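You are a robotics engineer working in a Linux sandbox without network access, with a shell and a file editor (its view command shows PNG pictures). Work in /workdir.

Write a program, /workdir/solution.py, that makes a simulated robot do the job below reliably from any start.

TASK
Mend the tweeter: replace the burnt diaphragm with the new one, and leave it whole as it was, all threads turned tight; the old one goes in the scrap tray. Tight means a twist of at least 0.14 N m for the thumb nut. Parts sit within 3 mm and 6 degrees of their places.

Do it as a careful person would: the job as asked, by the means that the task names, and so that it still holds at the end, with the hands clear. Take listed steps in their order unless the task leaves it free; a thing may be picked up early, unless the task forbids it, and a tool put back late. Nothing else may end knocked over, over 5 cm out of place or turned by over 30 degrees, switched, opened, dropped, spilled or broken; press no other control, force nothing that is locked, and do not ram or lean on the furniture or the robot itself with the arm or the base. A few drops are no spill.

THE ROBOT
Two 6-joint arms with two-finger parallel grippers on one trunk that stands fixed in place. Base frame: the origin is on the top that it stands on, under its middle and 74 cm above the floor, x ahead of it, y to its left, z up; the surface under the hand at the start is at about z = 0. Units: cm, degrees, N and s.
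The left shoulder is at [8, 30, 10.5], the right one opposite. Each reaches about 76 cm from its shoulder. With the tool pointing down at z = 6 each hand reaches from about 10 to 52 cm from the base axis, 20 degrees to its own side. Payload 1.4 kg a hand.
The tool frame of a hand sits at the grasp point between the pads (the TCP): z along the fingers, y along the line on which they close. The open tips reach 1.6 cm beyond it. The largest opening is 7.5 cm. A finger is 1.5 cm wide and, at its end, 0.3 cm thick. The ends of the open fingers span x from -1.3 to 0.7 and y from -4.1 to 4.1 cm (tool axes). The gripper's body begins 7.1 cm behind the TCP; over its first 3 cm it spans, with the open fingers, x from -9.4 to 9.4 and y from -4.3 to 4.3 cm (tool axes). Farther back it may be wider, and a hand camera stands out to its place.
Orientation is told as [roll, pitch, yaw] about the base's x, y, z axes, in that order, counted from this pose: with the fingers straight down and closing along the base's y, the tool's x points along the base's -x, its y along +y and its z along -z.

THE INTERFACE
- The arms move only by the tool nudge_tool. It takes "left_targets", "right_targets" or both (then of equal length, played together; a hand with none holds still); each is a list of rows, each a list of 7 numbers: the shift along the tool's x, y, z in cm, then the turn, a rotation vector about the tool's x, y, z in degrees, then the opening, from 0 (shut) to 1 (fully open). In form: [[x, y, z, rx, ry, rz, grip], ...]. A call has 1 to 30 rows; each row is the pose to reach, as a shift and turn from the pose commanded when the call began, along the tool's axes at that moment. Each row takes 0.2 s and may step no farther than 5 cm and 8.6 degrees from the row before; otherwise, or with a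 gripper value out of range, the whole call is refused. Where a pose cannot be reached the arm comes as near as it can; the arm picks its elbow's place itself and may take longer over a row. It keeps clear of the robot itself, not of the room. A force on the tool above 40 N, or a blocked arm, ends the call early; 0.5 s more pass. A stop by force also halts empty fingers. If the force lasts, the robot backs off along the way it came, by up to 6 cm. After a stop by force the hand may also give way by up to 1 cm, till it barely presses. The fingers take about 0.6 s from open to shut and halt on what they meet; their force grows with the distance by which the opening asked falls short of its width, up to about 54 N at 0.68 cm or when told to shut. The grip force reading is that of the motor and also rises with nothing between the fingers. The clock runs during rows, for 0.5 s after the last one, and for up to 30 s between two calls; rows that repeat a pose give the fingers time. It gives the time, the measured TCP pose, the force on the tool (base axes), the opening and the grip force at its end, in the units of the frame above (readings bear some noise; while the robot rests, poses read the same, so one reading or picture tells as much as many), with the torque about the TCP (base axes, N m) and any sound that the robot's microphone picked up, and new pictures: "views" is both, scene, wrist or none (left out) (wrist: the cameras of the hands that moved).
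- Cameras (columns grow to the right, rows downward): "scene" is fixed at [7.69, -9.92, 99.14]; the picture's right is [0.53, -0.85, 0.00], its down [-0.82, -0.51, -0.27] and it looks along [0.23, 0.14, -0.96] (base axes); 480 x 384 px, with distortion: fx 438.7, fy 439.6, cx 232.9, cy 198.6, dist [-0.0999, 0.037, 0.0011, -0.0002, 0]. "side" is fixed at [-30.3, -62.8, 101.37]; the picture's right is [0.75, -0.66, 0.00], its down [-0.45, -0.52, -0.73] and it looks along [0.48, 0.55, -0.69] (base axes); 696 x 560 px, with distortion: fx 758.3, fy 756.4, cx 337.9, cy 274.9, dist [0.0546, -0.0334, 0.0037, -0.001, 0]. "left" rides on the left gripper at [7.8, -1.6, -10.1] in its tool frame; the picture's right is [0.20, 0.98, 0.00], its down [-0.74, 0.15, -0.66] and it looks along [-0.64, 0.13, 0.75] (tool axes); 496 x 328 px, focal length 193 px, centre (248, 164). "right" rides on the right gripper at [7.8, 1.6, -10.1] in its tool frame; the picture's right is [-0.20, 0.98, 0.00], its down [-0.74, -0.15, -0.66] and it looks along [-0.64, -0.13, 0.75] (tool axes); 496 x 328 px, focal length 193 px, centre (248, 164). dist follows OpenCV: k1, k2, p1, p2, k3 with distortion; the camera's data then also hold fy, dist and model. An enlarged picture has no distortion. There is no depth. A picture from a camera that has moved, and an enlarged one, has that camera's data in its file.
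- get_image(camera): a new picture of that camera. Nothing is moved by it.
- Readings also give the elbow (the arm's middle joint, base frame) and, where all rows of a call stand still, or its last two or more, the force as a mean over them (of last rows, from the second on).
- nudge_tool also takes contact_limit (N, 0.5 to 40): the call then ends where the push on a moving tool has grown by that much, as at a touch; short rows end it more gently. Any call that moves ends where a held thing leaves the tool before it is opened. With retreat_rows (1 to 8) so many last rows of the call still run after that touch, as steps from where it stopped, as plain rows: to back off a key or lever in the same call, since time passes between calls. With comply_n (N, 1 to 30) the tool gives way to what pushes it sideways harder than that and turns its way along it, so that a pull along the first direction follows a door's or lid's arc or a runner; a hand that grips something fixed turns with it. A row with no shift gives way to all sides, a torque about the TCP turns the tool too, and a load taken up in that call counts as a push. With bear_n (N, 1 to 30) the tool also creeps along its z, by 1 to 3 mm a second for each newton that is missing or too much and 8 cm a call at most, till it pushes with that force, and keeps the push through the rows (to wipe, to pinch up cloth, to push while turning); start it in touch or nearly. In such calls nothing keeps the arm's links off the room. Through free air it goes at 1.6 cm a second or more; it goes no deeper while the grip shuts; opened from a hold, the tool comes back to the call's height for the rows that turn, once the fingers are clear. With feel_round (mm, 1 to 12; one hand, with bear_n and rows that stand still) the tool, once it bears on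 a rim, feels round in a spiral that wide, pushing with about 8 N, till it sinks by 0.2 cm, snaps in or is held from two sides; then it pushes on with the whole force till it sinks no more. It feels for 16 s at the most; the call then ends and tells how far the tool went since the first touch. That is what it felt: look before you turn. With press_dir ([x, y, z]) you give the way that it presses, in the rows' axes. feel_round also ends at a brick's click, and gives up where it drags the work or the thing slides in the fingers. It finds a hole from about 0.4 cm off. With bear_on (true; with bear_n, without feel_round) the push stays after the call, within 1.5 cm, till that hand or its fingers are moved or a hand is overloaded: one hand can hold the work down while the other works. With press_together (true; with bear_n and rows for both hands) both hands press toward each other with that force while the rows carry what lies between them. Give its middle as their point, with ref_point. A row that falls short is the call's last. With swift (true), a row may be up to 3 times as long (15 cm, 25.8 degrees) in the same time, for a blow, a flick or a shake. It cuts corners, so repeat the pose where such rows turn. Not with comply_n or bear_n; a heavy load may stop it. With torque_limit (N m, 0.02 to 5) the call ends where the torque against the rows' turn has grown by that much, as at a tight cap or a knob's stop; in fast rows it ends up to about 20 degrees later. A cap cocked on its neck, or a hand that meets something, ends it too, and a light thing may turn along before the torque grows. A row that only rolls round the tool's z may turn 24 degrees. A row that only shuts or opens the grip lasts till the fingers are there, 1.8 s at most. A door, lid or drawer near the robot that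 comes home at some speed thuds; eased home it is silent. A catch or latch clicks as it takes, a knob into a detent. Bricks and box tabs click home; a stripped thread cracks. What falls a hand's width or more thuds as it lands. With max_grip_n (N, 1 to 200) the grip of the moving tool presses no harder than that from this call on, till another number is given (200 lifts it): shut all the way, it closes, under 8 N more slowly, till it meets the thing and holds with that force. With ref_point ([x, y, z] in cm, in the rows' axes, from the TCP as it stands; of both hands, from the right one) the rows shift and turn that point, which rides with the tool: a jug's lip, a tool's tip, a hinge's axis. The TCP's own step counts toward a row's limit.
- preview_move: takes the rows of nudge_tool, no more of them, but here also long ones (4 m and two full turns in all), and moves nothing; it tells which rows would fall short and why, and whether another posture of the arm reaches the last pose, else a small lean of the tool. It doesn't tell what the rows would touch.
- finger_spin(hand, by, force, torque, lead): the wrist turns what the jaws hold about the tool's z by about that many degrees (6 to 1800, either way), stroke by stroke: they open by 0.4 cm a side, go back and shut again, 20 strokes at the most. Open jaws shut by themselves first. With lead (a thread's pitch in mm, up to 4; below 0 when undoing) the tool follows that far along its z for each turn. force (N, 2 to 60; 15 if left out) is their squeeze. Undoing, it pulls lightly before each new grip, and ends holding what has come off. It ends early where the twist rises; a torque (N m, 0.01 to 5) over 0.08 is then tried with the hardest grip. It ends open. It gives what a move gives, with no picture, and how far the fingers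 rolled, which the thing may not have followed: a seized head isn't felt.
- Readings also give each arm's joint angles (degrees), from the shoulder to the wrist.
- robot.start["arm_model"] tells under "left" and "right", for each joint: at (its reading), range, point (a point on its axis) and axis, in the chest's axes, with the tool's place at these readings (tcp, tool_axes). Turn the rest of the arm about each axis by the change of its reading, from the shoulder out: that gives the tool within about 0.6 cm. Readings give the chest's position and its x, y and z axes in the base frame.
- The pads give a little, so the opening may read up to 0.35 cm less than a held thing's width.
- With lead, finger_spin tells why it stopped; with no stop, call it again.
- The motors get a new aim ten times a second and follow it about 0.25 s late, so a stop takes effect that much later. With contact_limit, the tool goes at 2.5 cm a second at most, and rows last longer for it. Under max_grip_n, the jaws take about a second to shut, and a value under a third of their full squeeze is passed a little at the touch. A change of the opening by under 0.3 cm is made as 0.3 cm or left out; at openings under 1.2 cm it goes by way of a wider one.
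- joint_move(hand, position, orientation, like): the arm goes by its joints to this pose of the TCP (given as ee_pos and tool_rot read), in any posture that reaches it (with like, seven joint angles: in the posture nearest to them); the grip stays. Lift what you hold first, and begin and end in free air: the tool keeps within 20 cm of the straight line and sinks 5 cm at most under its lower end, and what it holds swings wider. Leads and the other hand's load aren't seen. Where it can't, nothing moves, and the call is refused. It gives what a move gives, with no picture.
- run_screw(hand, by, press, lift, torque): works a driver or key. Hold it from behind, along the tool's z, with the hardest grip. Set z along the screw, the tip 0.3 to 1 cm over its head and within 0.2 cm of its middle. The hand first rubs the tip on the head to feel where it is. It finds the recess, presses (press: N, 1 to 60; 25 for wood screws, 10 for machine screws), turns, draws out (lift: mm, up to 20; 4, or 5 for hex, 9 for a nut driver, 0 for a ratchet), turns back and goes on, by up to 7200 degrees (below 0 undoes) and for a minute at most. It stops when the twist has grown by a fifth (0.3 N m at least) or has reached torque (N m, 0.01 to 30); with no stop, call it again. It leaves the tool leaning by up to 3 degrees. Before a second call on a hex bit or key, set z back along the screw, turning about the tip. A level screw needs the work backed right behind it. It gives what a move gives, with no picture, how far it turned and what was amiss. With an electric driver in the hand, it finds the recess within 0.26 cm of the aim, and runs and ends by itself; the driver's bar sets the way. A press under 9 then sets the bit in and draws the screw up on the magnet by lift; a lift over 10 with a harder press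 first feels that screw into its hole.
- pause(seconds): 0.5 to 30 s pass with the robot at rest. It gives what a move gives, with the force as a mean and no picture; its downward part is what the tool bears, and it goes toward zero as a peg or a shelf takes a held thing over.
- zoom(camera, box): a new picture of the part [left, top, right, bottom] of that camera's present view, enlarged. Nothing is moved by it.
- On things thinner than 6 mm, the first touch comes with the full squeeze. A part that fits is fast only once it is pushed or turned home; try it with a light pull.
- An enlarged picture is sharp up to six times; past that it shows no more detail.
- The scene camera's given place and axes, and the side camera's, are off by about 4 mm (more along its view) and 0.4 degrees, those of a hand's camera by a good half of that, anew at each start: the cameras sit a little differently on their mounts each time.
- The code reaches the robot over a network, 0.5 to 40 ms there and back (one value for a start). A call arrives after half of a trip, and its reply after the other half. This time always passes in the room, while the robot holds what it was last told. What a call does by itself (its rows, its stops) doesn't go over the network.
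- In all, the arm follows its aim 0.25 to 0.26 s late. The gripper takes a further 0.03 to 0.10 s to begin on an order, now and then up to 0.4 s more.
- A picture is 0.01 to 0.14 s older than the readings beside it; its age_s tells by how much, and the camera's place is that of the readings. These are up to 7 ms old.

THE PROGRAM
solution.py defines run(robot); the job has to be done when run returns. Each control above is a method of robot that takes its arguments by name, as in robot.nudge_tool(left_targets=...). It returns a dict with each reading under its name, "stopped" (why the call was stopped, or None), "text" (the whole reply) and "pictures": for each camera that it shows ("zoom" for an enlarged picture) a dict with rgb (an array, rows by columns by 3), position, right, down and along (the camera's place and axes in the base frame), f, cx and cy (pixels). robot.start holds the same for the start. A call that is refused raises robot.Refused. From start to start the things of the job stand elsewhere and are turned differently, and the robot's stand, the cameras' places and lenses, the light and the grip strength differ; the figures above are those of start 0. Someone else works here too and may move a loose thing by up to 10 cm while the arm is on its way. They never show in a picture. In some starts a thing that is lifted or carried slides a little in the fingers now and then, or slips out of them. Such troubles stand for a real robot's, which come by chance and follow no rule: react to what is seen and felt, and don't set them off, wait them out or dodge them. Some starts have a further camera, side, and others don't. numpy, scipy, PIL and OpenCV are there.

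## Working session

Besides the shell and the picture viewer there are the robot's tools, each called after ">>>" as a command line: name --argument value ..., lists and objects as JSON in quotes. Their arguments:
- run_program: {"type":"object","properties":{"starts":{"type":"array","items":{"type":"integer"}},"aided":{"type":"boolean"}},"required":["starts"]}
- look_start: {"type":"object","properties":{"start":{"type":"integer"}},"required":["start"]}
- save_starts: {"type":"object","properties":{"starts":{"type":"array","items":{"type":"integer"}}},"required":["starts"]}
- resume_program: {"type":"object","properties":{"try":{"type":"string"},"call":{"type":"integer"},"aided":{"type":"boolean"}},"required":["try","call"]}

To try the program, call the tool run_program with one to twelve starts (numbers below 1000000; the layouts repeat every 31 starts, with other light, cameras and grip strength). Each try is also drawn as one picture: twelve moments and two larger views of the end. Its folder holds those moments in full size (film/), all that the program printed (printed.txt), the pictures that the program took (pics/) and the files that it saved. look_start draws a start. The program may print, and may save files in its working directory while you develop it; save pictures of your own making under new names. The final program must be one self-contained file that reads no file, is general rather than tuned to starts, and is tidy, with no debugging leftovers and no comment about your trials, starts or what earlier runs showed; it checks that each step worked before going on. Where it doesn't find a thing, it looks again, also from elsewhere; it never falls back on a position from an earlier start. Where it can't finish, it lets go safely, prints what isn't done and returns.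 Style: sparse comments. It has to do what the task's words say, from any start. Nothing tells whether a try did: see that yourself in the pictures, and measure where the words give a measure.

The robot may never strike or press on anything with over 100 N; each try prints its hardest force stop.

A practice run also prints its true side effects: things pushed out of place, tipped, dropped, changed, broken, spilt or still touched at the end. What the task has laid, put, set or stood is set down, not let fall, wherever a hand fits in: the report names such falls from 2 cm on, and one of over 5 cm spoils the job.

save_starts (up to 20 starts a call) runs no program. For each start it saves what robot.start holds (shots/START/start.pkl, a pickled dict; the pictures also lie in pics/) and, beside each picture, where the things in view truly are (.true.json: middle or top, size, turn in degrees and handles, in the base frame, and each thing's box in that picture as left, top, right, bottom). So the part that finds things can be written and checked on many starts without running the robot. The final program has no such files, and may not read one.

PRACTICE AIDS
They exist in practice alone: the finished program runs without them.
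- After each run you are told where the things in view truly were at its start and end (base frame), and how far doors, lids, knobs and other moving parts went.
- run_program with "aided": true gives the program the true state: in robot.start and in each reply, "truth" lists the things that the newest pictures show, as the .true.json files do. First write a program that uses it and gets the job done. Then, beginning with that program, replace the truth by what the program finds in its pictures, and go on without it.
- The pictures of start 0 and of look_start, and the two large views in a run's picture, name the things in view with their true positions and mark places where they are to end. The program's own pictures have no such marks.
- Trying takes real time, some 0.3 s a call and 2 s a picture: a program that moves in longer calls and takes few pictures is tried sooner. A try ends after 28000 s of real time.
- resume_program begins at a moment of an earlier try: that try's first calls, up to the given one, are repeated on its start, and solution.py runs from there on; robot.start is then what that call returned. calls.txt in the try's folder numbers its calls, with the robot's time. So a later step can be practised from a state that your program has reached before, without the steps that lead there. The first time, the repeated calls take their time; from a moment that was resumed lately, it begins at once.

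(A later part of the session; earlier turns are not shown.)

View /workdir/v/a.jpg

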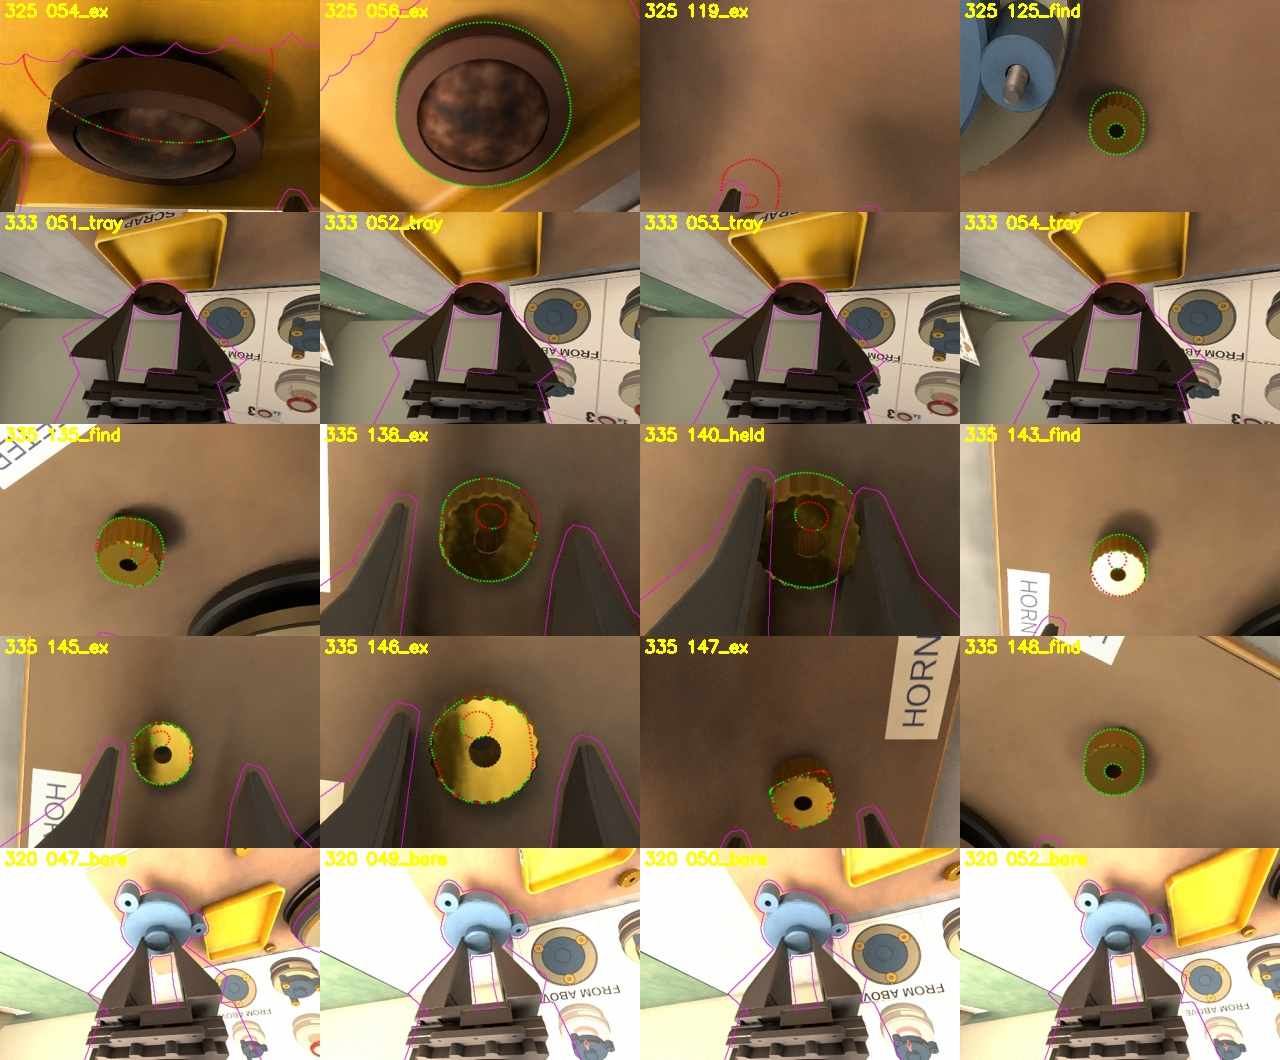

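```bash
cd /workdir && nproc && for k in ex find held tray tw; do echo $k $(ls runs/0{2,3,4}*/s*_$k.pkl 2>/dev/null | wc -l); done; ls -d runs/0{2,3,4}* | sed 's/_start.*//' | uniq -c | tr '\n' ' '; cat > t.py <<'E'
exec(open('off.py').read())
job=None
parts={p.name[:5]:p for p in (thumb_nut(0),diaphragm('burnt diaphragm'),diaphragm('new diaphragm'),back_cover())}
for fn in ('runs/048_start335/s135_find.pkl','runs/048_start335/s143_find.pkl','runs/048_start335/s134_find.pkl'):
    v,(name,point)=load(fn); p=parts[name[:5]]
    print(fn,point)
    for g in p.attitudes(point):
        T,s=v.match(p.shape,[g],p.material,2.5,[1,1,1,12,12,12],p.pivot)
        if s>.45 or tilt_of(g)<1: print('  %.0f -> %.0f'%(tilt_of(g),tilt_of(T)),apply(T,p.pivot),'%.2f'%s, v.shows_inside(p.shape,T,p.material))
E
python t.py
```

```text
2
ex 3121
find 738
held 2980
tray 297
tw 4618
      8 runs/020       8 runs/021       8 runs/022       8 runs/023       1 runs/024       1 runs/025      12 runs/026      10 runs/027       1 runs/028       1 runs/029       1 runs/030       1 runs/031       1 runs/032       1 runs/033       1 runs/034       1 runs/035       1 runs/036      12 runs/037       1 runs/038       1 runs/039       1 runs/040       1 runs/041       1 runs/042       1 runs/043       1 runs/044       1 runs/045      12 runs/046      10 runs/047      10 runs/048 runs/048_start335/s135_find.pkl [27.5   6.    1.94]
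  0 -> 1 [27.01  4.8   1.88] 0.71 False
  58 -> 79 [27.06  4.78  1.82] 0.47 False
  58 -> 73 [27.11  4.68  1.77] 0.55 False
  58 -> 82 [27.22  4.54  1.57] 0.54 False
  58 -> 56 [26.86  4.9   2.06] 0.72 False
  58 -> 57 [26.95  4.8   1.94] 0.82 False
  58 -> 52 [26.72  5.15  2.32] 0.71 False
  58 -> 58 [27.02  4.86  1.93] 0.80 False
  58 -> 56 [26.95  4.91  2.01] 0.65 False
  90 -> 99 [27.05  4.78  1.85] 0.53 False
  90 -> 104 [26.86  4.89  2.04] 0.64 False
  90 -> 85 [26.99  4.74  1.88] 0.58 False
  90 -> 78 [26.95  4.81  1.97] 0.61 False
  90 -> 87 [27.19  4.59  1.71] 0.63 False
  90 -> 79 [26.89  4.96  2.1 ] 0.66 False
  90 -> 97 [26.94  4.98  2.06] 0.60 False
  180 -> 163 [27.39  4.38  1.46] 0.47 False
runs/048_start335/s143_find.pkl [26.   13.5   1.94]
  0 -> 4 [25.86 12.88  1.37] 0.21 False
  58 -> 45 [25.84 12.68  1.97] 0.50 False
  58 -> 55 [25.83 12.34  1.53] 0.47 False
  58 -> 60 [25.87 12.54  1.95] 0.56 False
  58 -> 55 [25.91 12.27  1.41] 0.46 False
  90 -> 66 [25.88 12.43  1.68] 0.52 False
runs/048_start335/s134_find.pkl [40.75 -7.25  1.94]
  0 -> 7 [38.08 -8.81  2.4 ] 0.19 False
  58 -> 58 [37.3  -7.85  1.93] 0.48 False
```

```bash
cd /workdir && cat > t.py <<'E'
exec(open('off.py').read())
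parts={p.name[:5]:p for p in (thumb_nut(0),diaphragm('burnt diaphragm'),diaphragm('new diaphragm'),back_cover())}
ims=[]
for fn in ('runs/048_start335/s135_find.pkl','runs/048_start335/s143_find.pkl'):
    v,(name,point)=load(fn); p=parts[name[:5]]
    T,s=v.match(p.shape,p.attitudes(point)[:1],p.material,2.5,[1,1,1,12,12,12],p.pivot)
    c=v.pixels(apply(inv(v.pose)@T,p.pivot)).astype(int); sl=np.s_[max(c[1]-90,0):c[1]+90,max(c[0]-90,0):c[0]+90]
    t=np.uint8(np.clip(tint(v.image,BRASS)*400,0,255)); 
    ims+=[cv2.resize(x[sl],(360,360)) for x in (v.rgb[:,:,::-1],draw(v),np.dstack([t]*3))]
sheet(ims,3,'v/m.png')
E
python t.py
```

```text
(no output)
```

View /workdir/v/m.png

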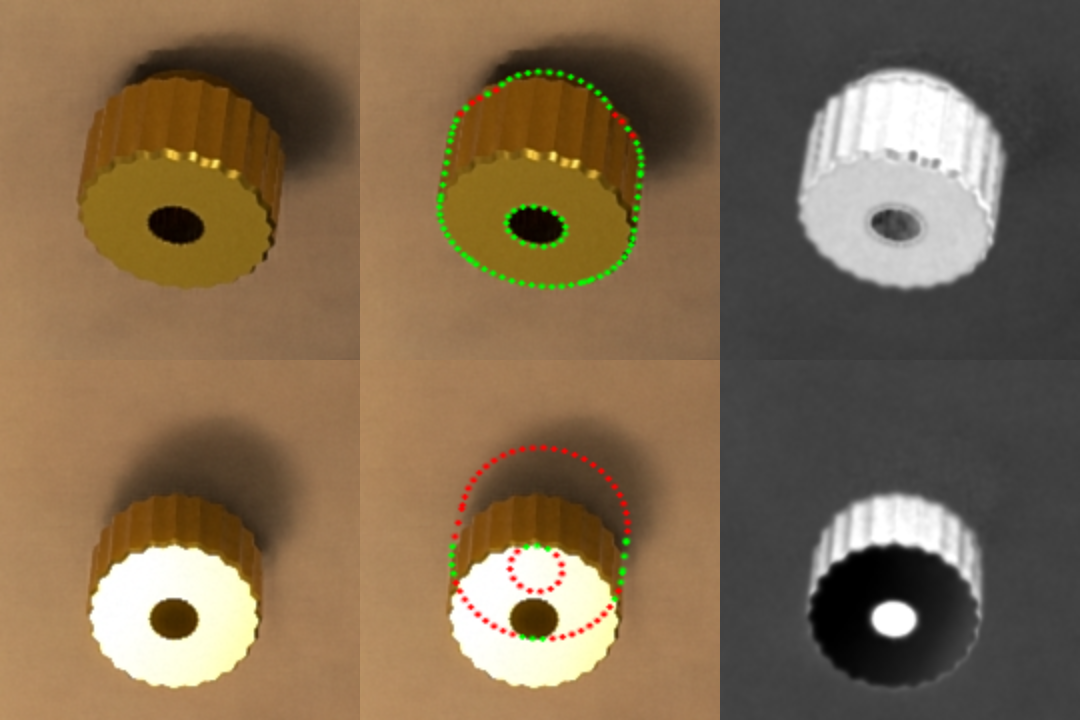

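```bash
cd /workdir && grep -n "DEV" src/b_vis.py; cat > t.py <<'E'
exec(open('off.py').read())
p=thumb_nut(0)
v,(name,point)=load('runs/048_start335/s135_find.pkl')
T,s=v.match(p.shape,p.attitudes(point)[:1],p.material,2.5,[1,1,1,12,12,12],p.pivot)
X=inv(v.pose)@T; print(s,v.f[0]/X[2,3], v.size)
P,uv,N,own,outer=v.outline(np.array(p.shape),X)
for r in (3,4,6):
    o,f=v.edges(uv,N,own,outer,r); print(r,f.mean(),np.round(o,1))
print(own,outer)
E
python t.py
```

```text
226:            self.last=dict(uv=self.pixels(apply(T,P)),good=found & (np.abs(miss) < .6*reach),miss=miss,found=found,own=own,P=P)  #DEV
261:        self.fit(shape, T, [.001] * 6, reaches[-1:], pivot)  #DEV
0.711340206185567 48.30834038598507 [496 328]
3 1.0 [ 1.   1.1  1.4  1.   1.4  2.3  1.2  2.7  2.3  1.7  2.   1.9  0.6  2.1  1.5  1.   1.3  1.2  0.3  1.2  1.1  0.2  1.2  0.5  1.3  1.   1.5  0.5  1.   0.8  0.1  0.9  0.2  0.7  0.8  0.2  0.7  1.   1.1  1.3  0.9  0.8  1.2
  1.5  1.5  1.5  1.6  1.7  1.7  1.1  0.3  0.7  0.8  0.6  1.   0.5  1.1  0.5  0.9  0.6  0.6  0.9  0.4  1.2  0.6 -1.2 -1.5 -1.6 -1.2 -1.5 -0.2 -1.3 -1.3 -0.9  0.4  0.7  3.2 -1.4 -1.4 -1.3 -0.9 -0.5 -0.3 -0.1 -0.1 -0.3
 -0.4 -0.7 -1.  -1.  -1.1 -1.4 -1.4 -1.4]
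4 1.0 [ 1.   1.1  1.4  1.   1.4  2.3  1.2  2.7  2.3  1.7  2.   1.9  0.6  2.1  1.5  1.   1.3  1.2  0.3  1.2  1.1  0.2  1.2  0.5  1.3  1.   1.5  0.5  1.   0.8  0.1  0.9  0.2  0.7  0.8  0.2  0.7  1.   1.1  1.3  0.9  0.8  1.2
  1.5  1.5  1.5  1.6  1.7  1.7  1.1  0.3  0.7  0.8  0.6  1.   0.5  1.1  0.5  0.9  0.6  0.6  0.9  0.4  1.2  0.6 -1.2 -1.5 -1.6 -1.2 -1.5 -0.2 -1.3 -1.3 -0.9  0.4  0.7  3.2 -1.5 -1.4 -1.3 -0.9 -0.5 -0.3 -0.1 -0.1 -0.3
 -0.4 -0.7 -1.  -1.1 -1.2 -1.4 -1.4 -1.5]
6 1.0 [ 1.   1.1  1.4  1.   1.4  2.3  1.2  2.7  2.3  2.7  2.   2.3  0.6  2.1  1.5  1.   1.3  1.2  0.3  1.2  1.1  0.2  1.2  0.5  1.3  1.   1.5  0.5  1.   0.8  0.1  0.9  0.2  0.7  0.8  0.2  0.7  1.   1.1  1.3  0.9  0.8  1.2
  1.5  1.5  1.5  1.6  1.7  1.7  1.1  0.3  0.7  0.8  0.6  1.   0.5  1.1  0.5  0.9  0.6  0.6  0.9  0.4  1.3  0.6 -1.2 -1.5 -1.6 -1.2 -1.5 -0.2 -1.3  0.2 -0.2  0.4  0.7  3.2 -1.5 -1.4 -1.3 -0.9 -0.5 -0.3 -0.1 -0.1 -0.3
 -0.4 -0.7 -1.  -1.1 -1.2 -1.4 -1.4 -1.5]
[1 1 1 1 1 1 1 1 1 1 1 1 1 1 1 1 1 1 1 1 1 1 1 1 1 1 1 1 1 1 1 1 1 1 1 1 1 1 1 1 1 1 1 1 1 1 1 1 1 1 1 1 1 1 1 1 1 1 1 1 1 1 1 1 1 1 1 1 1 1 1 1 1 1 1 1 1 7 7 7 7 7 7 7 7 7 7 7 7 7 7 7 7 7] [-1 -1 -1 -1 -1 -1 -1 -1 -1 -1 -1 -1 -1 -1 -1 -1 -1 -1 -1 -1 -1 -1 -1 -1 -1 -1 -1 -1 -1 -1 -1 -1 -1 -1 -1 -1 -1 -1 -1 -1 -1 -1 -1 -1 -1 -1 -1 -1 -1 -1 -1 -1 -1 -1 -1 -1 -1 -1 -1 -1 -1 -1 -1 -1 -1 -1 -1 -1 -1 -1 -1 -1 -1
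 -1 -1 -1 -1  1  1  1  1  1  1  1  1  1  1  1  1  1  1  1  1  1]
```

```bash
cd /workdir && cat > t.py <<'E'
exec(open('off.py').read())
import collections
rows=[]
for d in sorted(glob.glob('runs/0[234]*_start*')):
    fs=sorted(glob.glob(d+'/s*_tw.pkl'))
    for fn in fs[:4:2]+fs[8:9]:
        v,(T,shape)=load(fn); shape=np.array(shape)
        y,x=np.mgrid[4:v.size[1]:6,4:v.size[0]:6]; uv=np.c_[x.ravel(),y.ravel()]
        m=cast(shape,inv(T)[:3,3],v.rays(uv)@T[:3,:3])[1]; ok=v.shows(uv)
        t=tint(v.image,BLUE); tv=t[uv[:,1],uv[:,0]]
        if ((m==BLUE)&ok).sum()<100 or ((m==IRON)&ok).sum()<20: continue
        top=np.percentile(cv2.blur(t,(7,7))-v.hidden,98.5); q=np.percentile(cv2.blur(t,(7,7))-v.hidden,95)
        rows.append((d[5:],*np.percentile(tv[(m==BLUE)&ok],[15,50]),*np.percentile(tv[(m==IRON)&ok],[50,80]),np.percentile(tv[(m==PLATE)&ok],80),np.median(tv[(m==-1)&ok]),top,q))
A=np.array([r[1:] for r in rows]); print(len(A))
print('blue15 blue50 iron50 iron80 plate80 bg top98.5 top95')
for q in (0,3,25,50,75,97,100): print(q,np.percentile(A,q,axis=0))
print('rel to top98.5'); 
for q in (0,3,50,97,100): print(q,np.percentile(A-A[:,6:7],q,axis=0))
for k in np.argsort(-A[:,2])[:8]: print(rows[k][0],A[k])
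for k in np.argsort(A[:,0])[:5]: print(rows[k][0],A[k])
E
python t.py
```

```text
230
blue15 blue50 iron50 iron80 plate80 bg top98.5 top95
0 [-0.06  0.06 -0.25 -0.2  -0.22 -0.35  0.09  0.07]
3 [ 0.01  0.11 -0.2  -0.15 -0.18 -0.31  0.13  0.11]
25 [ 0.03  0.13 -0.17 -0.13 -0.15 -0.29  0.15  0.14]
50 [ 0.05  0.15 -0.16 -0.11 -0.14 -0.28  0.17  0.16]
75 [ 0.06  0.17 -0.14 -0.1  -0.12 -0.26  0.18  0.17]
97 [ 0.1   0.2  -0.1  -0.05 -0.02 -0.22  0.22  0.21]
100 [ 0.31  0.39  0.11  0.14  0.09 -0.05  0.41  0.4 ]
rel to top98.5
0 [-0.16 -0.06 -0.36 -0.3  -0.34 -0.47  0.   -0.03]
3 [-0.14 -0.03 -0.35 -0.3  -0.33 -0.46  0.   -0.03]
50 [-0.12 -0.02 -0.32 -0.28 -0.31 -0.44  0.   -0.01]
97 [-0.1  -0.01 -0.3  -0.26 -0.2  -0.43  0.   -0.  ]
100 [-0.08 -0.01 -0.29 -0.24 -0.14 -0.38  0.   -0.  ]
048_start326 [ 0.3   0.37  0.11  0.14  0.09 -0.05  0.39  0.38]
048_start326 [ 0.31  0.39  0.09  0.14  0.09 -0.05  0.41  0.4 ]
022_start115 [ 0.1   0.21 -0.07 -0.03 -0.08 -0.21  0.24  0.22]
026_start203 [ 0.11  0.19 -0.08 -0.04 -0.09 -0.23  0.23  0.21]
037_start247 [ 0.1   0.19 -0.09 -0.05 -0.11 -0.23  0.21  0.19]
022_start101 [ 0.11  0.21 -0.1  -0.05 -0.08 -0.21  0.23  0.22]
023_start149 [ 0.09  0.18 -0.1  -0.06 -0.11 -0.24  0.2   0.18]
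022_start101 [ 0.1   0.19 -0.1  -0.06 -0.06 -0.22  0.21  0.2 ]
021_start47 [-0.06  0.06 -0.25 -0.2  -0.2  -0.34  0.09  0.07]
022_start110 [-0.03  0.07 -0.22 -0.18 -0.22 -0.35  0.1   0.08]
048_start332 [-0.02  0.09 -0.21 -0.17 -0.21 -0.33  0.11  0.09]
021_start41 [-0.01  0.11 -0.2  -0.15 -0.17 -0.31  0.13  0.11]
022_start107 [ 0.    0.11 -0.19 -0.14 -0.05 -0.29  0.13  0.11]
```

```bash
cd /workdir && cat > t.py <<'E'
exec(open('off.py').read())
import json,os
seen={};
for d in sorted(glob.glob('runs/0*_start*'))+sorted(glob.glob('shots/*')):
    k=int(d.split('start')[-1].split('/')[-1])
    if k in seen: continue
    r={}
    for c in ('scene','side','left','right'):
        fs=glob.glob(d+f'/pics/000_{c}.png')
        if fs:
            im=cv2.imread(fs[0])[:,:,::-1].astype(np.float32); m=im.reshape(-1,3).mean(0)
            r[c]=np.array([np.log(m[2]/m[0]),np.log(m[1]**2/m[0]/m[2])/2,m.mean()])
    if r: seen[k]=r
print(len(seen))
for c in ('scene','side','left','right'):
    A=np.array([(k,*r[c]) for k,r in seen.items() if c in r]); A=A[np.argsort(A[:,1])]
    print(c,len(A),'logB/R',np.percentile(A[:,1],[0,5,50,95,100]),'G',np.percentile(A[:,2],[0,5,50,95,100]),'top',[(int(a[0]),round(a[1],2)) for a in A[-4:]])
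ims=[cv2.imread(f) for f in ['runs/047_start326/pics/000_right.png','runs/047_start326/pics/000_left.png','runs/047_start326/pics/026_right.png','runs/047_start326/pics/018_left.png','runs/047_start326/pics/090_right.png','runs/047_start326/pics/091_zoom.png','runs/047_start326/pics/248_right.png','runs/047_start326/pics/272_zoom.png']]
sheet(ims,4,'v/m.png',.62)
E
python t.py
```

```text
115
scene 115 logB/R [-0.42 -0.36 -0.28 -0.19  0.05] G [-0.01  0.    0.03  0.05  0.08] top [(1, np.float64(-0.18)), (247, np.float64(-0.17)), (3, np.float64(-0.04)), (172, np.float64(0.05))]
side 115 logB/R [-0.47 -0.36 -0.29 -0.19 -0.15] G [-0.02 -0.01  0.02  0.04  0.05] top [(229, np.float64(-0.17)), (329, np.float64(-0.17)), (203, np.float64(-0.16)), (172, np.float64(-0.15))]
left 115 logB/R [-0.52 -0.44 -0.35 -0.26 -0.14] G [-0.02 -0.    0.02  0.04  0.05] top [(25, np.float64(-0.24)), (243, np.float64(-0.24)), (187, np.float64(-0.24)), (310, np.float64(-0.14))]
right 115 logB/R [-0.51 -0.44 -0.34 -0.26  0.13] G [0.02 0.03 0.06 0.08 0.12] top [(247, np.float64(-0.24)), (203, np.float64(-0.22)), (115, np.float64(-0.16)), (326, np.float64(0.13))]
```

View /workdir/v/m.png

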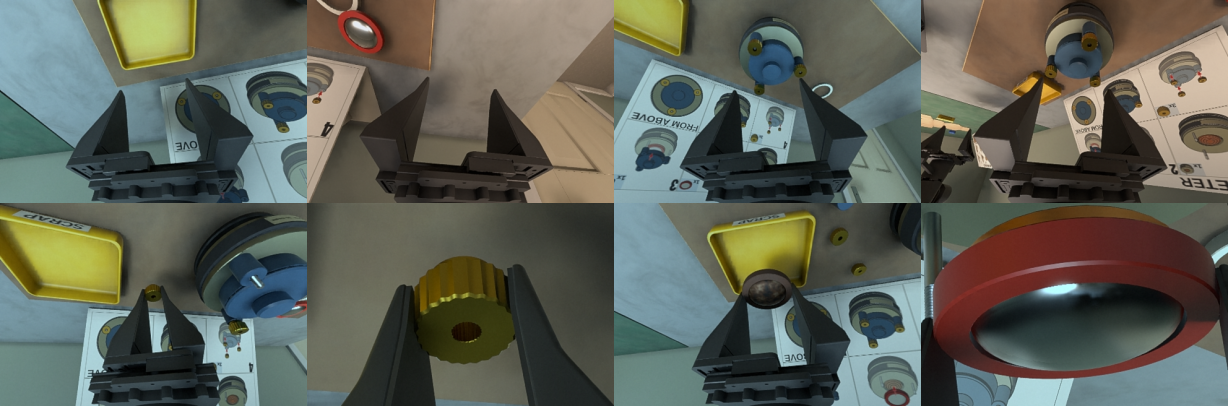

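```bash
cd /workdir && cat > t.py <<'E'
exec(open('off.py').read())
import re,os
rows=[];seen=set()
for d in sorted(glob.glob('runs/0[234]*_start*')):
    k=int(d.split('start')[-1])
    if k in seen or not os.path.exists(d+'/log.txt') or not os.path.exists(d+'/pics/000_left.png'): continue
    L=open(d+'/log.txt').read()
    if 'R tweeter' not in L[:3000]: continue
    seen.add(k)
    for side in ('left','right'):
        m=re.findall(r'R sight %s 0\.[7-9].* (s\d+_tw)'%side,L)
        if not m: continue
        v,(T,shape)=load(d+'/'+m[0]+'.pkl'); shape=np.array(shape)
        y,x=np.mgrid[4:v.size[1]:6,4:v.size[0]:6]; uv=np.c_[x.ravel(),y.ravel()]
        mat=cast(shape,inv(T)[:3,3],v.rays(uv)@T[:3,:3])[1]; ok=v.shows(uv); px=v.image[uv[:,1],uv[:,0]]
        im=cv2.imread(d+f'/pics/000_{side}.png')[:,:,::-1].astype(np.float32)
        refs=dict(none=np.ones(3),mean=im.reshape(-1,3).mean(0),grip=im[285:320,170:330].reshape(-1,3).mean(0),
                  medlog=np.exp(np.median(np.log((im+3)/(im+3).mean(2,keepdims=True)).reshape(-1,3),0)))
        rows.append((k,side,px[(mat==BLUE)&ok],px[(mat==-1)&ok],{n:r/r.mean() for n,r in refs.items()}))
print(len(rows))
for n in ('none','mean','grip','medlog'):
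    typ=np.median([r[4][n] for r in rows],0)
    A=np.array([[np.median(tint(r[2]*typ/r[4][n],BLUE)),*[np.median(tint(r[3]*typ/r[4][n],m)) for m in (BLUE,BRASS,RED)]] for r in rows])
    print(n,typ,'sd',np.round(A.std(0)*100,1),'min',A.min(0),'max',A.max(0))
E
python t.py
```

```text
152
none [1. 1. 1.] sd [3.  2.8 1.5 1.5] min [ 0.06 -0.35  0.06 -0.07] max [ 0.37 -0.05  0.18  0.02]
mean [1.16 1.02 0.82] sd [1.8 1.  0.9 1.9] min [ 0.09 -0.31  0.12 -0.04] max [ 0.18 -0.25  0.16  0.02]
grip [1.14 1.   0.86] sd [1.6 1.2 0.6 0.6] min [ 0.1  -0.33  0.13 -0.06] max [ 0.17 -0.24  0.16  0.01]
medlog [1.13 1.01 0.86] sd [2.  1.5 0.7 0.7] min [ 0.1  -0.31  0.13 -0.06] max [ 0.19 -0.23  0.16  0.  ]
```

```bash
cd /workdir && cat > t.py <<'E'
exec(open('off.py').read())
import re,os,json
rows=[];seen=set()
for d in sorted(glob.glob('runs/0[234]*_start*')):
    k=int(d.split('start')[-1]); fs=sorted(glob.glob(d+'/s00*_board.pkl'))[:2]
    if k in seen or not fs or not os.path.exists(d+'/pics/000_scene.png') or 'R tweeter' not in open(d+'/log.txt').read()[:3000]: continue
    seen.add(k)
    for fn in fs:
        v,(T,)=load(fn)
        for c in ('scene','side'):
            if not os.path.exists(d+f'/pics/000_{c}.json'): continue
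            if length(np.array(json.load(open(d+f'/pics/000_{c}.json'))['position'])-v.pose[:3,3])>1: continue
            im=cv2.imread(d+f'/pics/000_{c}.png')[:,:,::-1].astype(np.float32)
            top,shown=v.from_above(1.1); near=np.abs(np.linalg.norm(GRID-T[:2,3],axis=2)-10)<2
            cov=v.from_above(9)[0][np.linalg.norm(GRID-T[:2,3],axis=2)<2.5]
            refs=dict(none=np.ones(3),mean=im.reshape(-1,3).mean(0),
                  medlog=np.median((im+3)/(im+3).mean(2,keepdims=True),(0,1)))
            if (near&shown).sum()>200: rows.append((k,c,cov,top[near&shown],{n:r/r.mean() for n,r in refs.items()}))
for c in ('scene','side'):
  R=[r for r in rows if r[1]==c]; print(c,len(R))
  for n in ('none','mean','medlog'):
    typ=np.median([r[4][n] for r in R],0)
    A=np.array([[np.median(tint(r[2]*typ/r[4][n],BLUE)),*[np.median(tint(r[3]*typ/r[4][n],m)) for m in (BLUE,BRASS,RED)]] for r in R])
    print(' ',n,typ,'sd',np.round(A.std(0)*100,1),'min',A.min(0),'max',A.max(0))
E
python t.py
```

```text
scene 76
  none [1. 1. 1.] sd [3.7 3.  1.6 1.6] min [ 0.04 -0.33  0.1  -0.08] max [ 0.31 -0.13  0.17  0.01]
  mean [1.13 1.01 0.85] sd [2.1 0.7 0.6 0.8] min [ 0.05 -0.29  0.14 -0.03] max [ 0.2  -0.26  0.16  0.01]
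  medlog [1.12 1.01 0.87] sd [1.9 0.5 0.4 0.6] min [ 0.05 -0.29  0.14 -0.03] max [ 0.2  -0.27  0.16 -0.  ]
side 67
  none [1. 1. 1.] sd [4.5 2.5 1.5 1.5] min [-0.04 -0.36  0.11 -0.05] max [ 0.2  -0.21  0.18  0.02]
  mean [1.14 1.01 0.85] sd [3.5 0.7 0.5 0.6] min [-0.   -0.3   0.13 -0.02] max [ 0.18 -0.26  0.16  0.  ]
  medlog [1.12 1.01 0.88] sd [3.4 0.7 0.5 0.6] min [ 0.01 -0.29  0.13 -0.03] max [ 0.18 -0.25  0.16 -0.  ]
```

```bash
cd /workdir; python - <<'E'
import glob,cv2,json,numpy as np
from mont import mont
fs=sorted(glob.glob('runs/047_start322/pics/*_zoom.png'))
print(len(fs)); 
sel=[f for f in fs if 545<int(f.split('/')[-1][:3])<800]
print(len(sel))
sel=sel[::2][:60]
mont([cv2.resize(cv2.imread(f),(140,93),interpolation=cv2.INTER_AREA) for f in sel],10,'v/a.jpg',[f.split('/')[-1][:3] for f in sel])
E
```

```text
265
86
```

View /workdir/v/a.jpg

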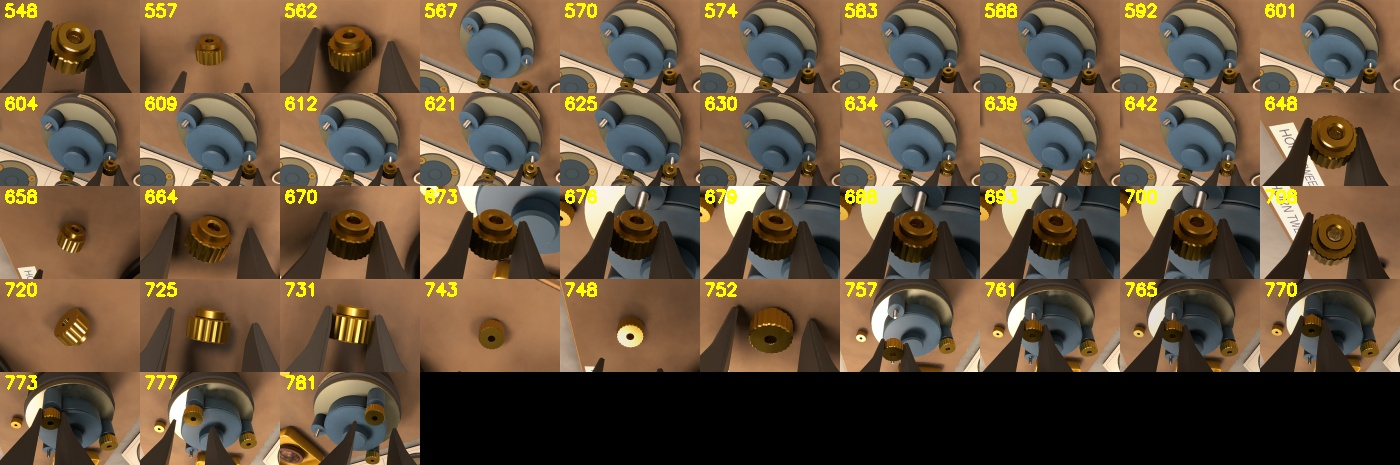

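```bash
cd /workdir && cat > t2.py <<'E'
exec(open('off.py').read())
import json
cv2.setNumThreads(1)
p=thumb_nut(0); half=int(sys.argv[1]); out={}
def frompic(fn):
    j=json.load(open(fn[:-3]+'json')); j['rgb']=cv2.imread(fn)[:,:,::-1].copy(); v=View(j)
    ray=v.pose[:3,:3]@v.rays(v.size[None]/2.)[0]; return v,v.pose[:3,3]+ray*(2.2-v.pose[2,3])/ray[2]
fs=[f for f in sorted(glob.glob('runs/0[234]*/s*_find.pkl'))]
fs=['runs/047_start322/pics/%03d_zoom.png'%k for k in (557,658,720,743)]+fs
for fn in fs[half::2]:
    if fn.endswith('png'): v,point=frompic(fn)
    else:
        v,(name,point)=load(fn)
        if 'nut' not in name: continue
    if (v.colour_map(BRASS)>0).sum()<300: continue
    out[fn]=(point,[v.match(p.shape,[g],p.material,2.5,[1,1,1,12,12,12],p.pivot) for g in p.attitudes(point)])
pickle.dump(out,open(f'v/nutfits{half}.pkl','wb')); print(len(out))
E
export OMP_NUM_THREADS=1 OPENBLAS_NUM_THREADS=1; cat runs/047_start322/pics/557_zoom.json | cut -c1-400 | tr -d '\n ' ; echo; time (python t2.py 0 & python t2.py 1; wait)
```

```text
{"position":[19.69,13.81,17.89],"right":[-0.4885,0.8704,0.062],"down":[0.6869,0.3397,0.6424],"along":[0.5381,0.3564,-0.7639],"f":866.5,"cx":266.0,"cy":395.4,"age_s":0.023}
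89
92
real	0m48.075s
user	1m25.898s
sys	0m5.305s
```

```bash
cd /workdir && cat > nut.py <<'E'
exec(open('off.py').read())
import json
p=thumb_nut(0); D={**pickle.load(open('v/nutfits0.pkl','rb')),**pickle.load(open('v/nutfits1.pkl','rb'))}
def get(fn):
    if fn.endswith('pkl'): return load(fn)[0]
    j=json.load(open(fn[:-3]+'json')); j['rgb']=cv2.imread(fn)[:,:,::-1].copy(); return View(j)
def crop(v,T,txt,size=128):
    X=inv(v.pose)@T; c=v.pixels(apply(X,p.pivot)); r=1.6*v.f[0]/apply(X,p.pivot)[2]; k=size/2/r
    im=cv2.warpAffine(v.rgb[:,:,::-1],np.array([[k,0,size/2-k*c[0]],[0,k,size/2-k*c[1]]]),(size,size))
    im=cv2.convertScaleAbs(im,alpha=1.3)
    for q in v.outline(np.array(p.shape),X,6)[1]: cv2.circle(im,tuple(np.int32(((q-c)*k+size/2)*16)),10,(0,255,0),-1,cv2.LINE_AA,4)
    cv2.putText(im,txt,(1,10),0,.35,(255,255,255),1,cv2.LINE_AA); return im
E
cat > t.py <<'E'
exec(open('nut.py').read())
def hole(v,T):
    _,uv,N,own,outer=v.outline(np.array(p.shape),inv(v.pose)@T); m=own==SOOT
    if m.sum()<6: return None
    a,b=[sample(v.image,(uv[m]+d*N[m])[None])[0].sum(1)+30 for d in (-3,3)]
    return (b/a>1.15).mean()
rows=[]
for fn,(point,fits) in sorted(D.items()):
    v=get(fn); k0=max(range(len(fits)),key=lambda k:fits[k][1])
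    if fits[k0][1]<.5: continue
    H=[hole(v,T) if s>.3 else 0 for T,s in fits]
    sc=[s-.3*(1-(.6 if h is None else h)) for (T,s),h in zip(fits,H)]; k1=int(np.argmax(sc))
    diff=np.degrees(np.arccos(np.clip(fits[k0][0][:3,2]@fits[k1][0][:3,2],-1,1)))
    rows.append((fn,v,fits,H,sc,k0,k1,diff))
print(len(rows),'differ',sum(r[-1]>20 for r in rows),'low',sum(r[4][r[6]]<.55 for r in rows))
ims=[]
for fn,v,fits,H,sc,k0,k1,diff in rows:
    if diff>20 or sc[k1]<.62:
        ims+=[crop(v,fits[k][0],'%s%.0f %.2f h%s'%(t,tilt_of(fits[k][0]),fits[k][1],'-' if H[k] is None else '%.1f'%H[k])) for k,t in ((k0,fn.split('start')[1][:3]+' '),(k1,'N '))]
print(len(ims)//2); sheet(ims[:80],10,'v/m.png')
E
python t.py
```

```text
124 differ 7 low 8
13
```

View /workdir/v/m.png

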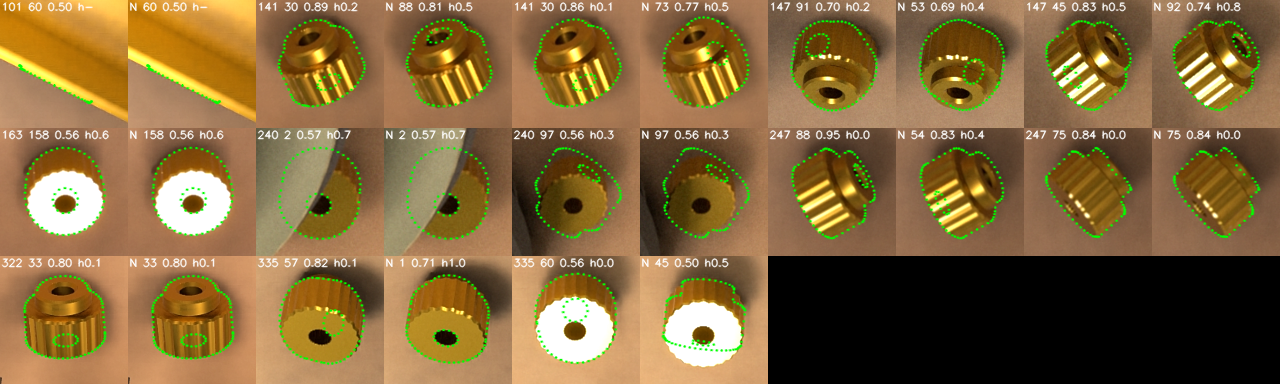

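```bash
cd /workdir && cat > t.py <<'E'
exec(open('nut.py').read())
cv2.setNumThreads(1)
SP=[1,1,1,12,12,12]
def gloom(v,shape,T):
    X=inv(v.pose)@T; uv=v.pixels(apply(X,shape_points(shape)))
    uv=np.dstack(np.meshgrid(*np.linspace(uv.min(0),uv.max(0),48).T)).reshape(-1,2); uv=uv[v.shows(uv)]
    if not len(uv): return 0
    m=cast(np.array(shape),inv(X)[:3,3],v.rays(uv)@X[:3,:3])[1]; b=np.log(sample(v.image,uv[None])[0].sum(1)+30)
    return b[m==BRASS].mean()-b[m==SOOT].mean() if (m==SOOT).sum()>5 and (m==BRASS).any() else 0
def mirrored(v,T):
    mid=apply(T,p.pivot); r=mid-v.pose[:3,3]; r/=length(r)
    return pose(mid,(np.eye(3)-2*np.outer(r,r))@T[:3,:3]@np.diag([-1,1,1]))@inv(pose(p.pivot))
def refine(v,T,share):
    best=T,share
    for _ in range(4):
        if not .35<best[1]<.9: break
        G=[moved(best[0]@pose(p.pivot),[0,0,z,*t])@inv(pose(p.pivot)) for z in (-1.2,0,1.2) for t in 22*np.r_[np.eye(3),-np.eye(3)]]
        r=v.match(p.shape,G,BRASS,2.5,SP,p.pivot)
        if r[1]<best[1]+.01: break
        best=r
    return best
out={}
for fn,(point,fits) in sorted(D.items())[int(sys.argv[1])::2]:
    v=get(fn); a=refine(v,*max(fits,key=lambda f:f[1]))
    if a[1]<.5: continue
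    b=refine(v,*v.match(p.shape,[mirrored(v,a[0])],BRASS,2.5,SP,p.pivot))
    out[fn]=[(T,s,gloom(v,p.shape,T)) for T,s in (a,b)],[(T,s,gloom(v,p.shape,T)) for T,s in fits if s>.3]
pickle.dump(out,open(f'v/mir{sys.argv[1]}.pkl','wb'))
E
export OMP_NUM_THREADS=1 OPENBLAS_NUM_THREADS=1; time (python t.py 0 & python t.py 1; wait)
cat > t2.py <<'E'
exec(open('nut.py').read())
M={**pickle.load(open('v/mir0.pkl','rb')),**pickle.load(open('v/mir1.pkl','rb'))}
mer=lambda f:f[1]+.4*np.clip(f[2],-.3,.6)
ims=[];print(len(M)); g=[]
for fn,((a,b),fits) in sorted(M.items()):
    c=max([a,b]+fits,key=mer); diff=np.degrees(np.arccos(np.clip(a[0][:3,2]@c[0][:3,2],-1,1))); g.append((tilt_of(c[0]),c[1],c[2]))
    if diff>20 or c[2]<.25:
        v=get(fn); ims+=[crop(v,f[0],'%s%.0f %.2f g%.1f'%(t,tilt_of(f[0]),f[1],f[2])) for f,t in ((a,fn.split('start')[1][:3]+' '),(c,'A ' if c is a else 'M ' if c is b else 'F '))]
g=np.array(g); print('upright gloom',np.sort(g[g[:,0]<12][:,2])[:12]); print(len(ims)//2); sheet(ims[:80],10,'v/m.png')
E
python t2.py
```

```text
130
upright gloom [0.56 0.62 0.7  0.72 0.74 0.8  0.8  0.84 0.84 0.85 0.86 0.86]
27
real	1m45.220s
user	3m10.825s
sys	0m9.907s
```

View /workdir/v/m.png

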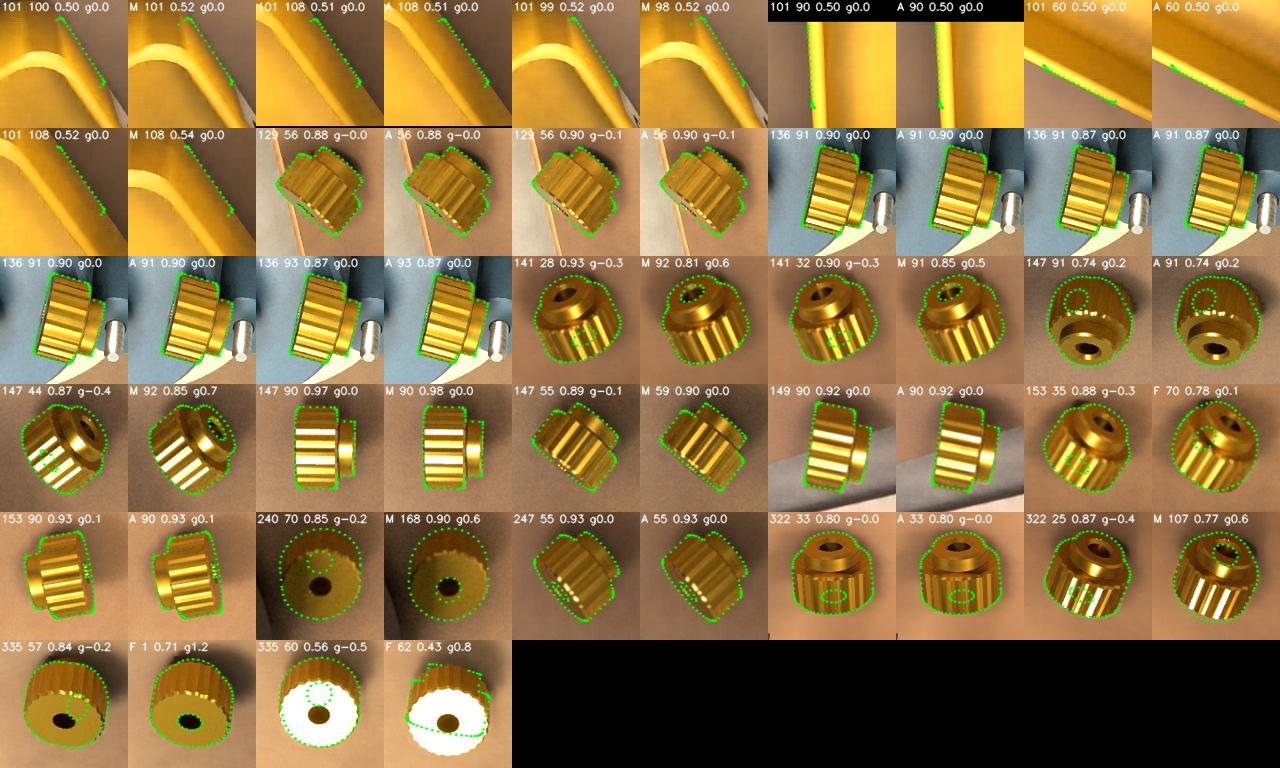

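```bash
cd /workdir && cat ed.py && sed -n '/def match/,/def shows_inside/p' src/b_vis.py && sed -n '/^class Rig/,/^class FixedCamera/p' src/c_arm.py && sed -n '/def examine/,/def in_hand/p' src/f_bench.py
```

```text
def sub(fn, a, b, n=1):
    fn='/workdir/src/'+fn+'.py'
    s=open(fn).read(); assert s.count(a)>=1, (fn,a[:60]); assert n==0 or s.count(a)==n,(fn,a[:60],s.count(a)); open(fn,'w').write(s.replace(a,b))
def cut(fn, a, b, new):
    fn='/workdir/src/'+fn+'.py'
    s=open(fn).read(); i=s.index(a); j=s.index(b,i) if b else len(s); open(fn,'w').write(s[:i]+new+s[j:])
    def match(self, shape, guesses, material, reach, spread, pivot, slack=0.5):
        """The best fit, in the base's frame, from poses that are known to within reach at their height."""
        results, eye, camera = [], self.pose[:3, 3], inv(self.pose)
        for guess in guesses:
            middle = apply(guess, pivot)
            T = self.slide(shape, camera @ guess, material, reach, pivot) if reach else camera @ guess
            ray = apply(self.pose @ T, pivot) - eye
            T = camera @ moved(guess, eye + ray * (middle[2] - eye[2]) / min(ray[2], -1) - middle)
            scale = self.f[0] / length(ray)
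            reaches = np.geomspace(np.clip(slack * scale, 6, 30), np.clip(0.045 * scale, 3, 6), 7).round().astype(int)
            results.append(self.fit(shape, T, spread, reaches, pivot))
        T, share = max(results, key=lambda result: result[1])
        self.fit(shape, T, [.001] * 6, reaches[-1:], pivot)  #DEV
        shown = self.shows(self.pixels(apply(T, shape_points(shape)))).mean()
        return self.pose @ T, share * min(1, shown / 0.7)

    def search(self, shape, guesses, material, pivot):
        """Like match, for a thing in any attitude: the best fit is varied for as long as that helps."""
        best = None, -1
        for _ in range(5):
            T, share = self.match(shape, guesses, material, 2.5, [1, 1, 1, 12, 12, 12], pivot)
            if share < best[1] + 0.01:
                break
            best = T, share
            if not 0.35 < share < 0.9:
                break
            guesses = [moved(T @ pose(pivot), [0, 0, z, *tilt]) @ inv(pose(pivot))
                       for z in (-1.2, 0, 1.2) for tilt in 22 * np.r_[np.eye(3), -np.eye(3)]]
        return best

    def shows_inside(self, shape, T, material):
class Rig:
    """The robot with its latest readings."""

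    def __init__(self, robot):
        self.robot = robot
        self.state = robot.start
        self.lenses = {name: View(picture) for name, picture in robot.start['pictures'].items()}

    def call(self, name, **args):
        try:
            self.state = getattr(self.robot, name)(**args)
        except self.robot.Refused as refusal:
            raise Trouble(f'a move was refused: {refusal}') from refusal
        dev_call(self, name, args)  #DEV
        return self.state

    def picture(self, camera):
        return View(self.robot.get_image(camera=camera)['pictures'][camera])

    def enlarge(self, camera, points):
        """An enlarged picture that holds these points of the camera's frame."""
        lens = self.lenses[camera]
        uv = np.clip(lens.pixels(np.asarray(points, float)), 0, lens.size)
        size = lens.size * np.clip(((uv.max(0) - uv.min(0)) / lens.size).max(), 1 / 6, 0.98)
        corner = np.clip((uv.max(0) + uv.min(0) - size) / 2, 0, lens.size - size)
        box = [int(k) for k in (*corner, *(corner + size))]
        return View(self.robot.zoom(camera=camera, box=box)['pictures']['zoom'])


class FixedCamera:
    def examine(self, arm, part, T, reach=1.0, either_side=False):
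        """The pose of a part that stands near T, or None."""
        middle, eye = apply(T, part.pivot), arm.eye[:3, 3]
        view = arm.look(around(middle, part.radius + reach))
        in_front = [row for row in self.obstacles(part)[len(self.fixtures):]
                    if middle[2] - 0.1 < row[4] < STUD_Z + 1
                    and length(row[[0, 1, 4]] - eye) < length(middle - eye) - 0.5]
        view.hide_shape(in_front, pose())
        seen, share = view.match(part.shape, [T], part.material, reach, [0.5, 0.5, 0.5, 4, 4, 5], part.pivot)
        log('R exam', part.name, share, between(T @ pose(part.pivot), seen @ pose(part.pivot)), snap(view, 'ex', part.name, T))  #DEV
        if share < 0.55:
            return None
        if either_side and view.shows_inside(part.shape, seen @ part.flip, part.material):
            seen = seen @ part.flip
            log('R flipped', tilt_of(seen))  #DEV
        if tilt_of(seen) < (9 if part in self.nuts else 3):
            return upright(apply(seen, part.pivot) - part.pivot, heading_of(seen))
        return seen

    def in_hand(self, arm):
```

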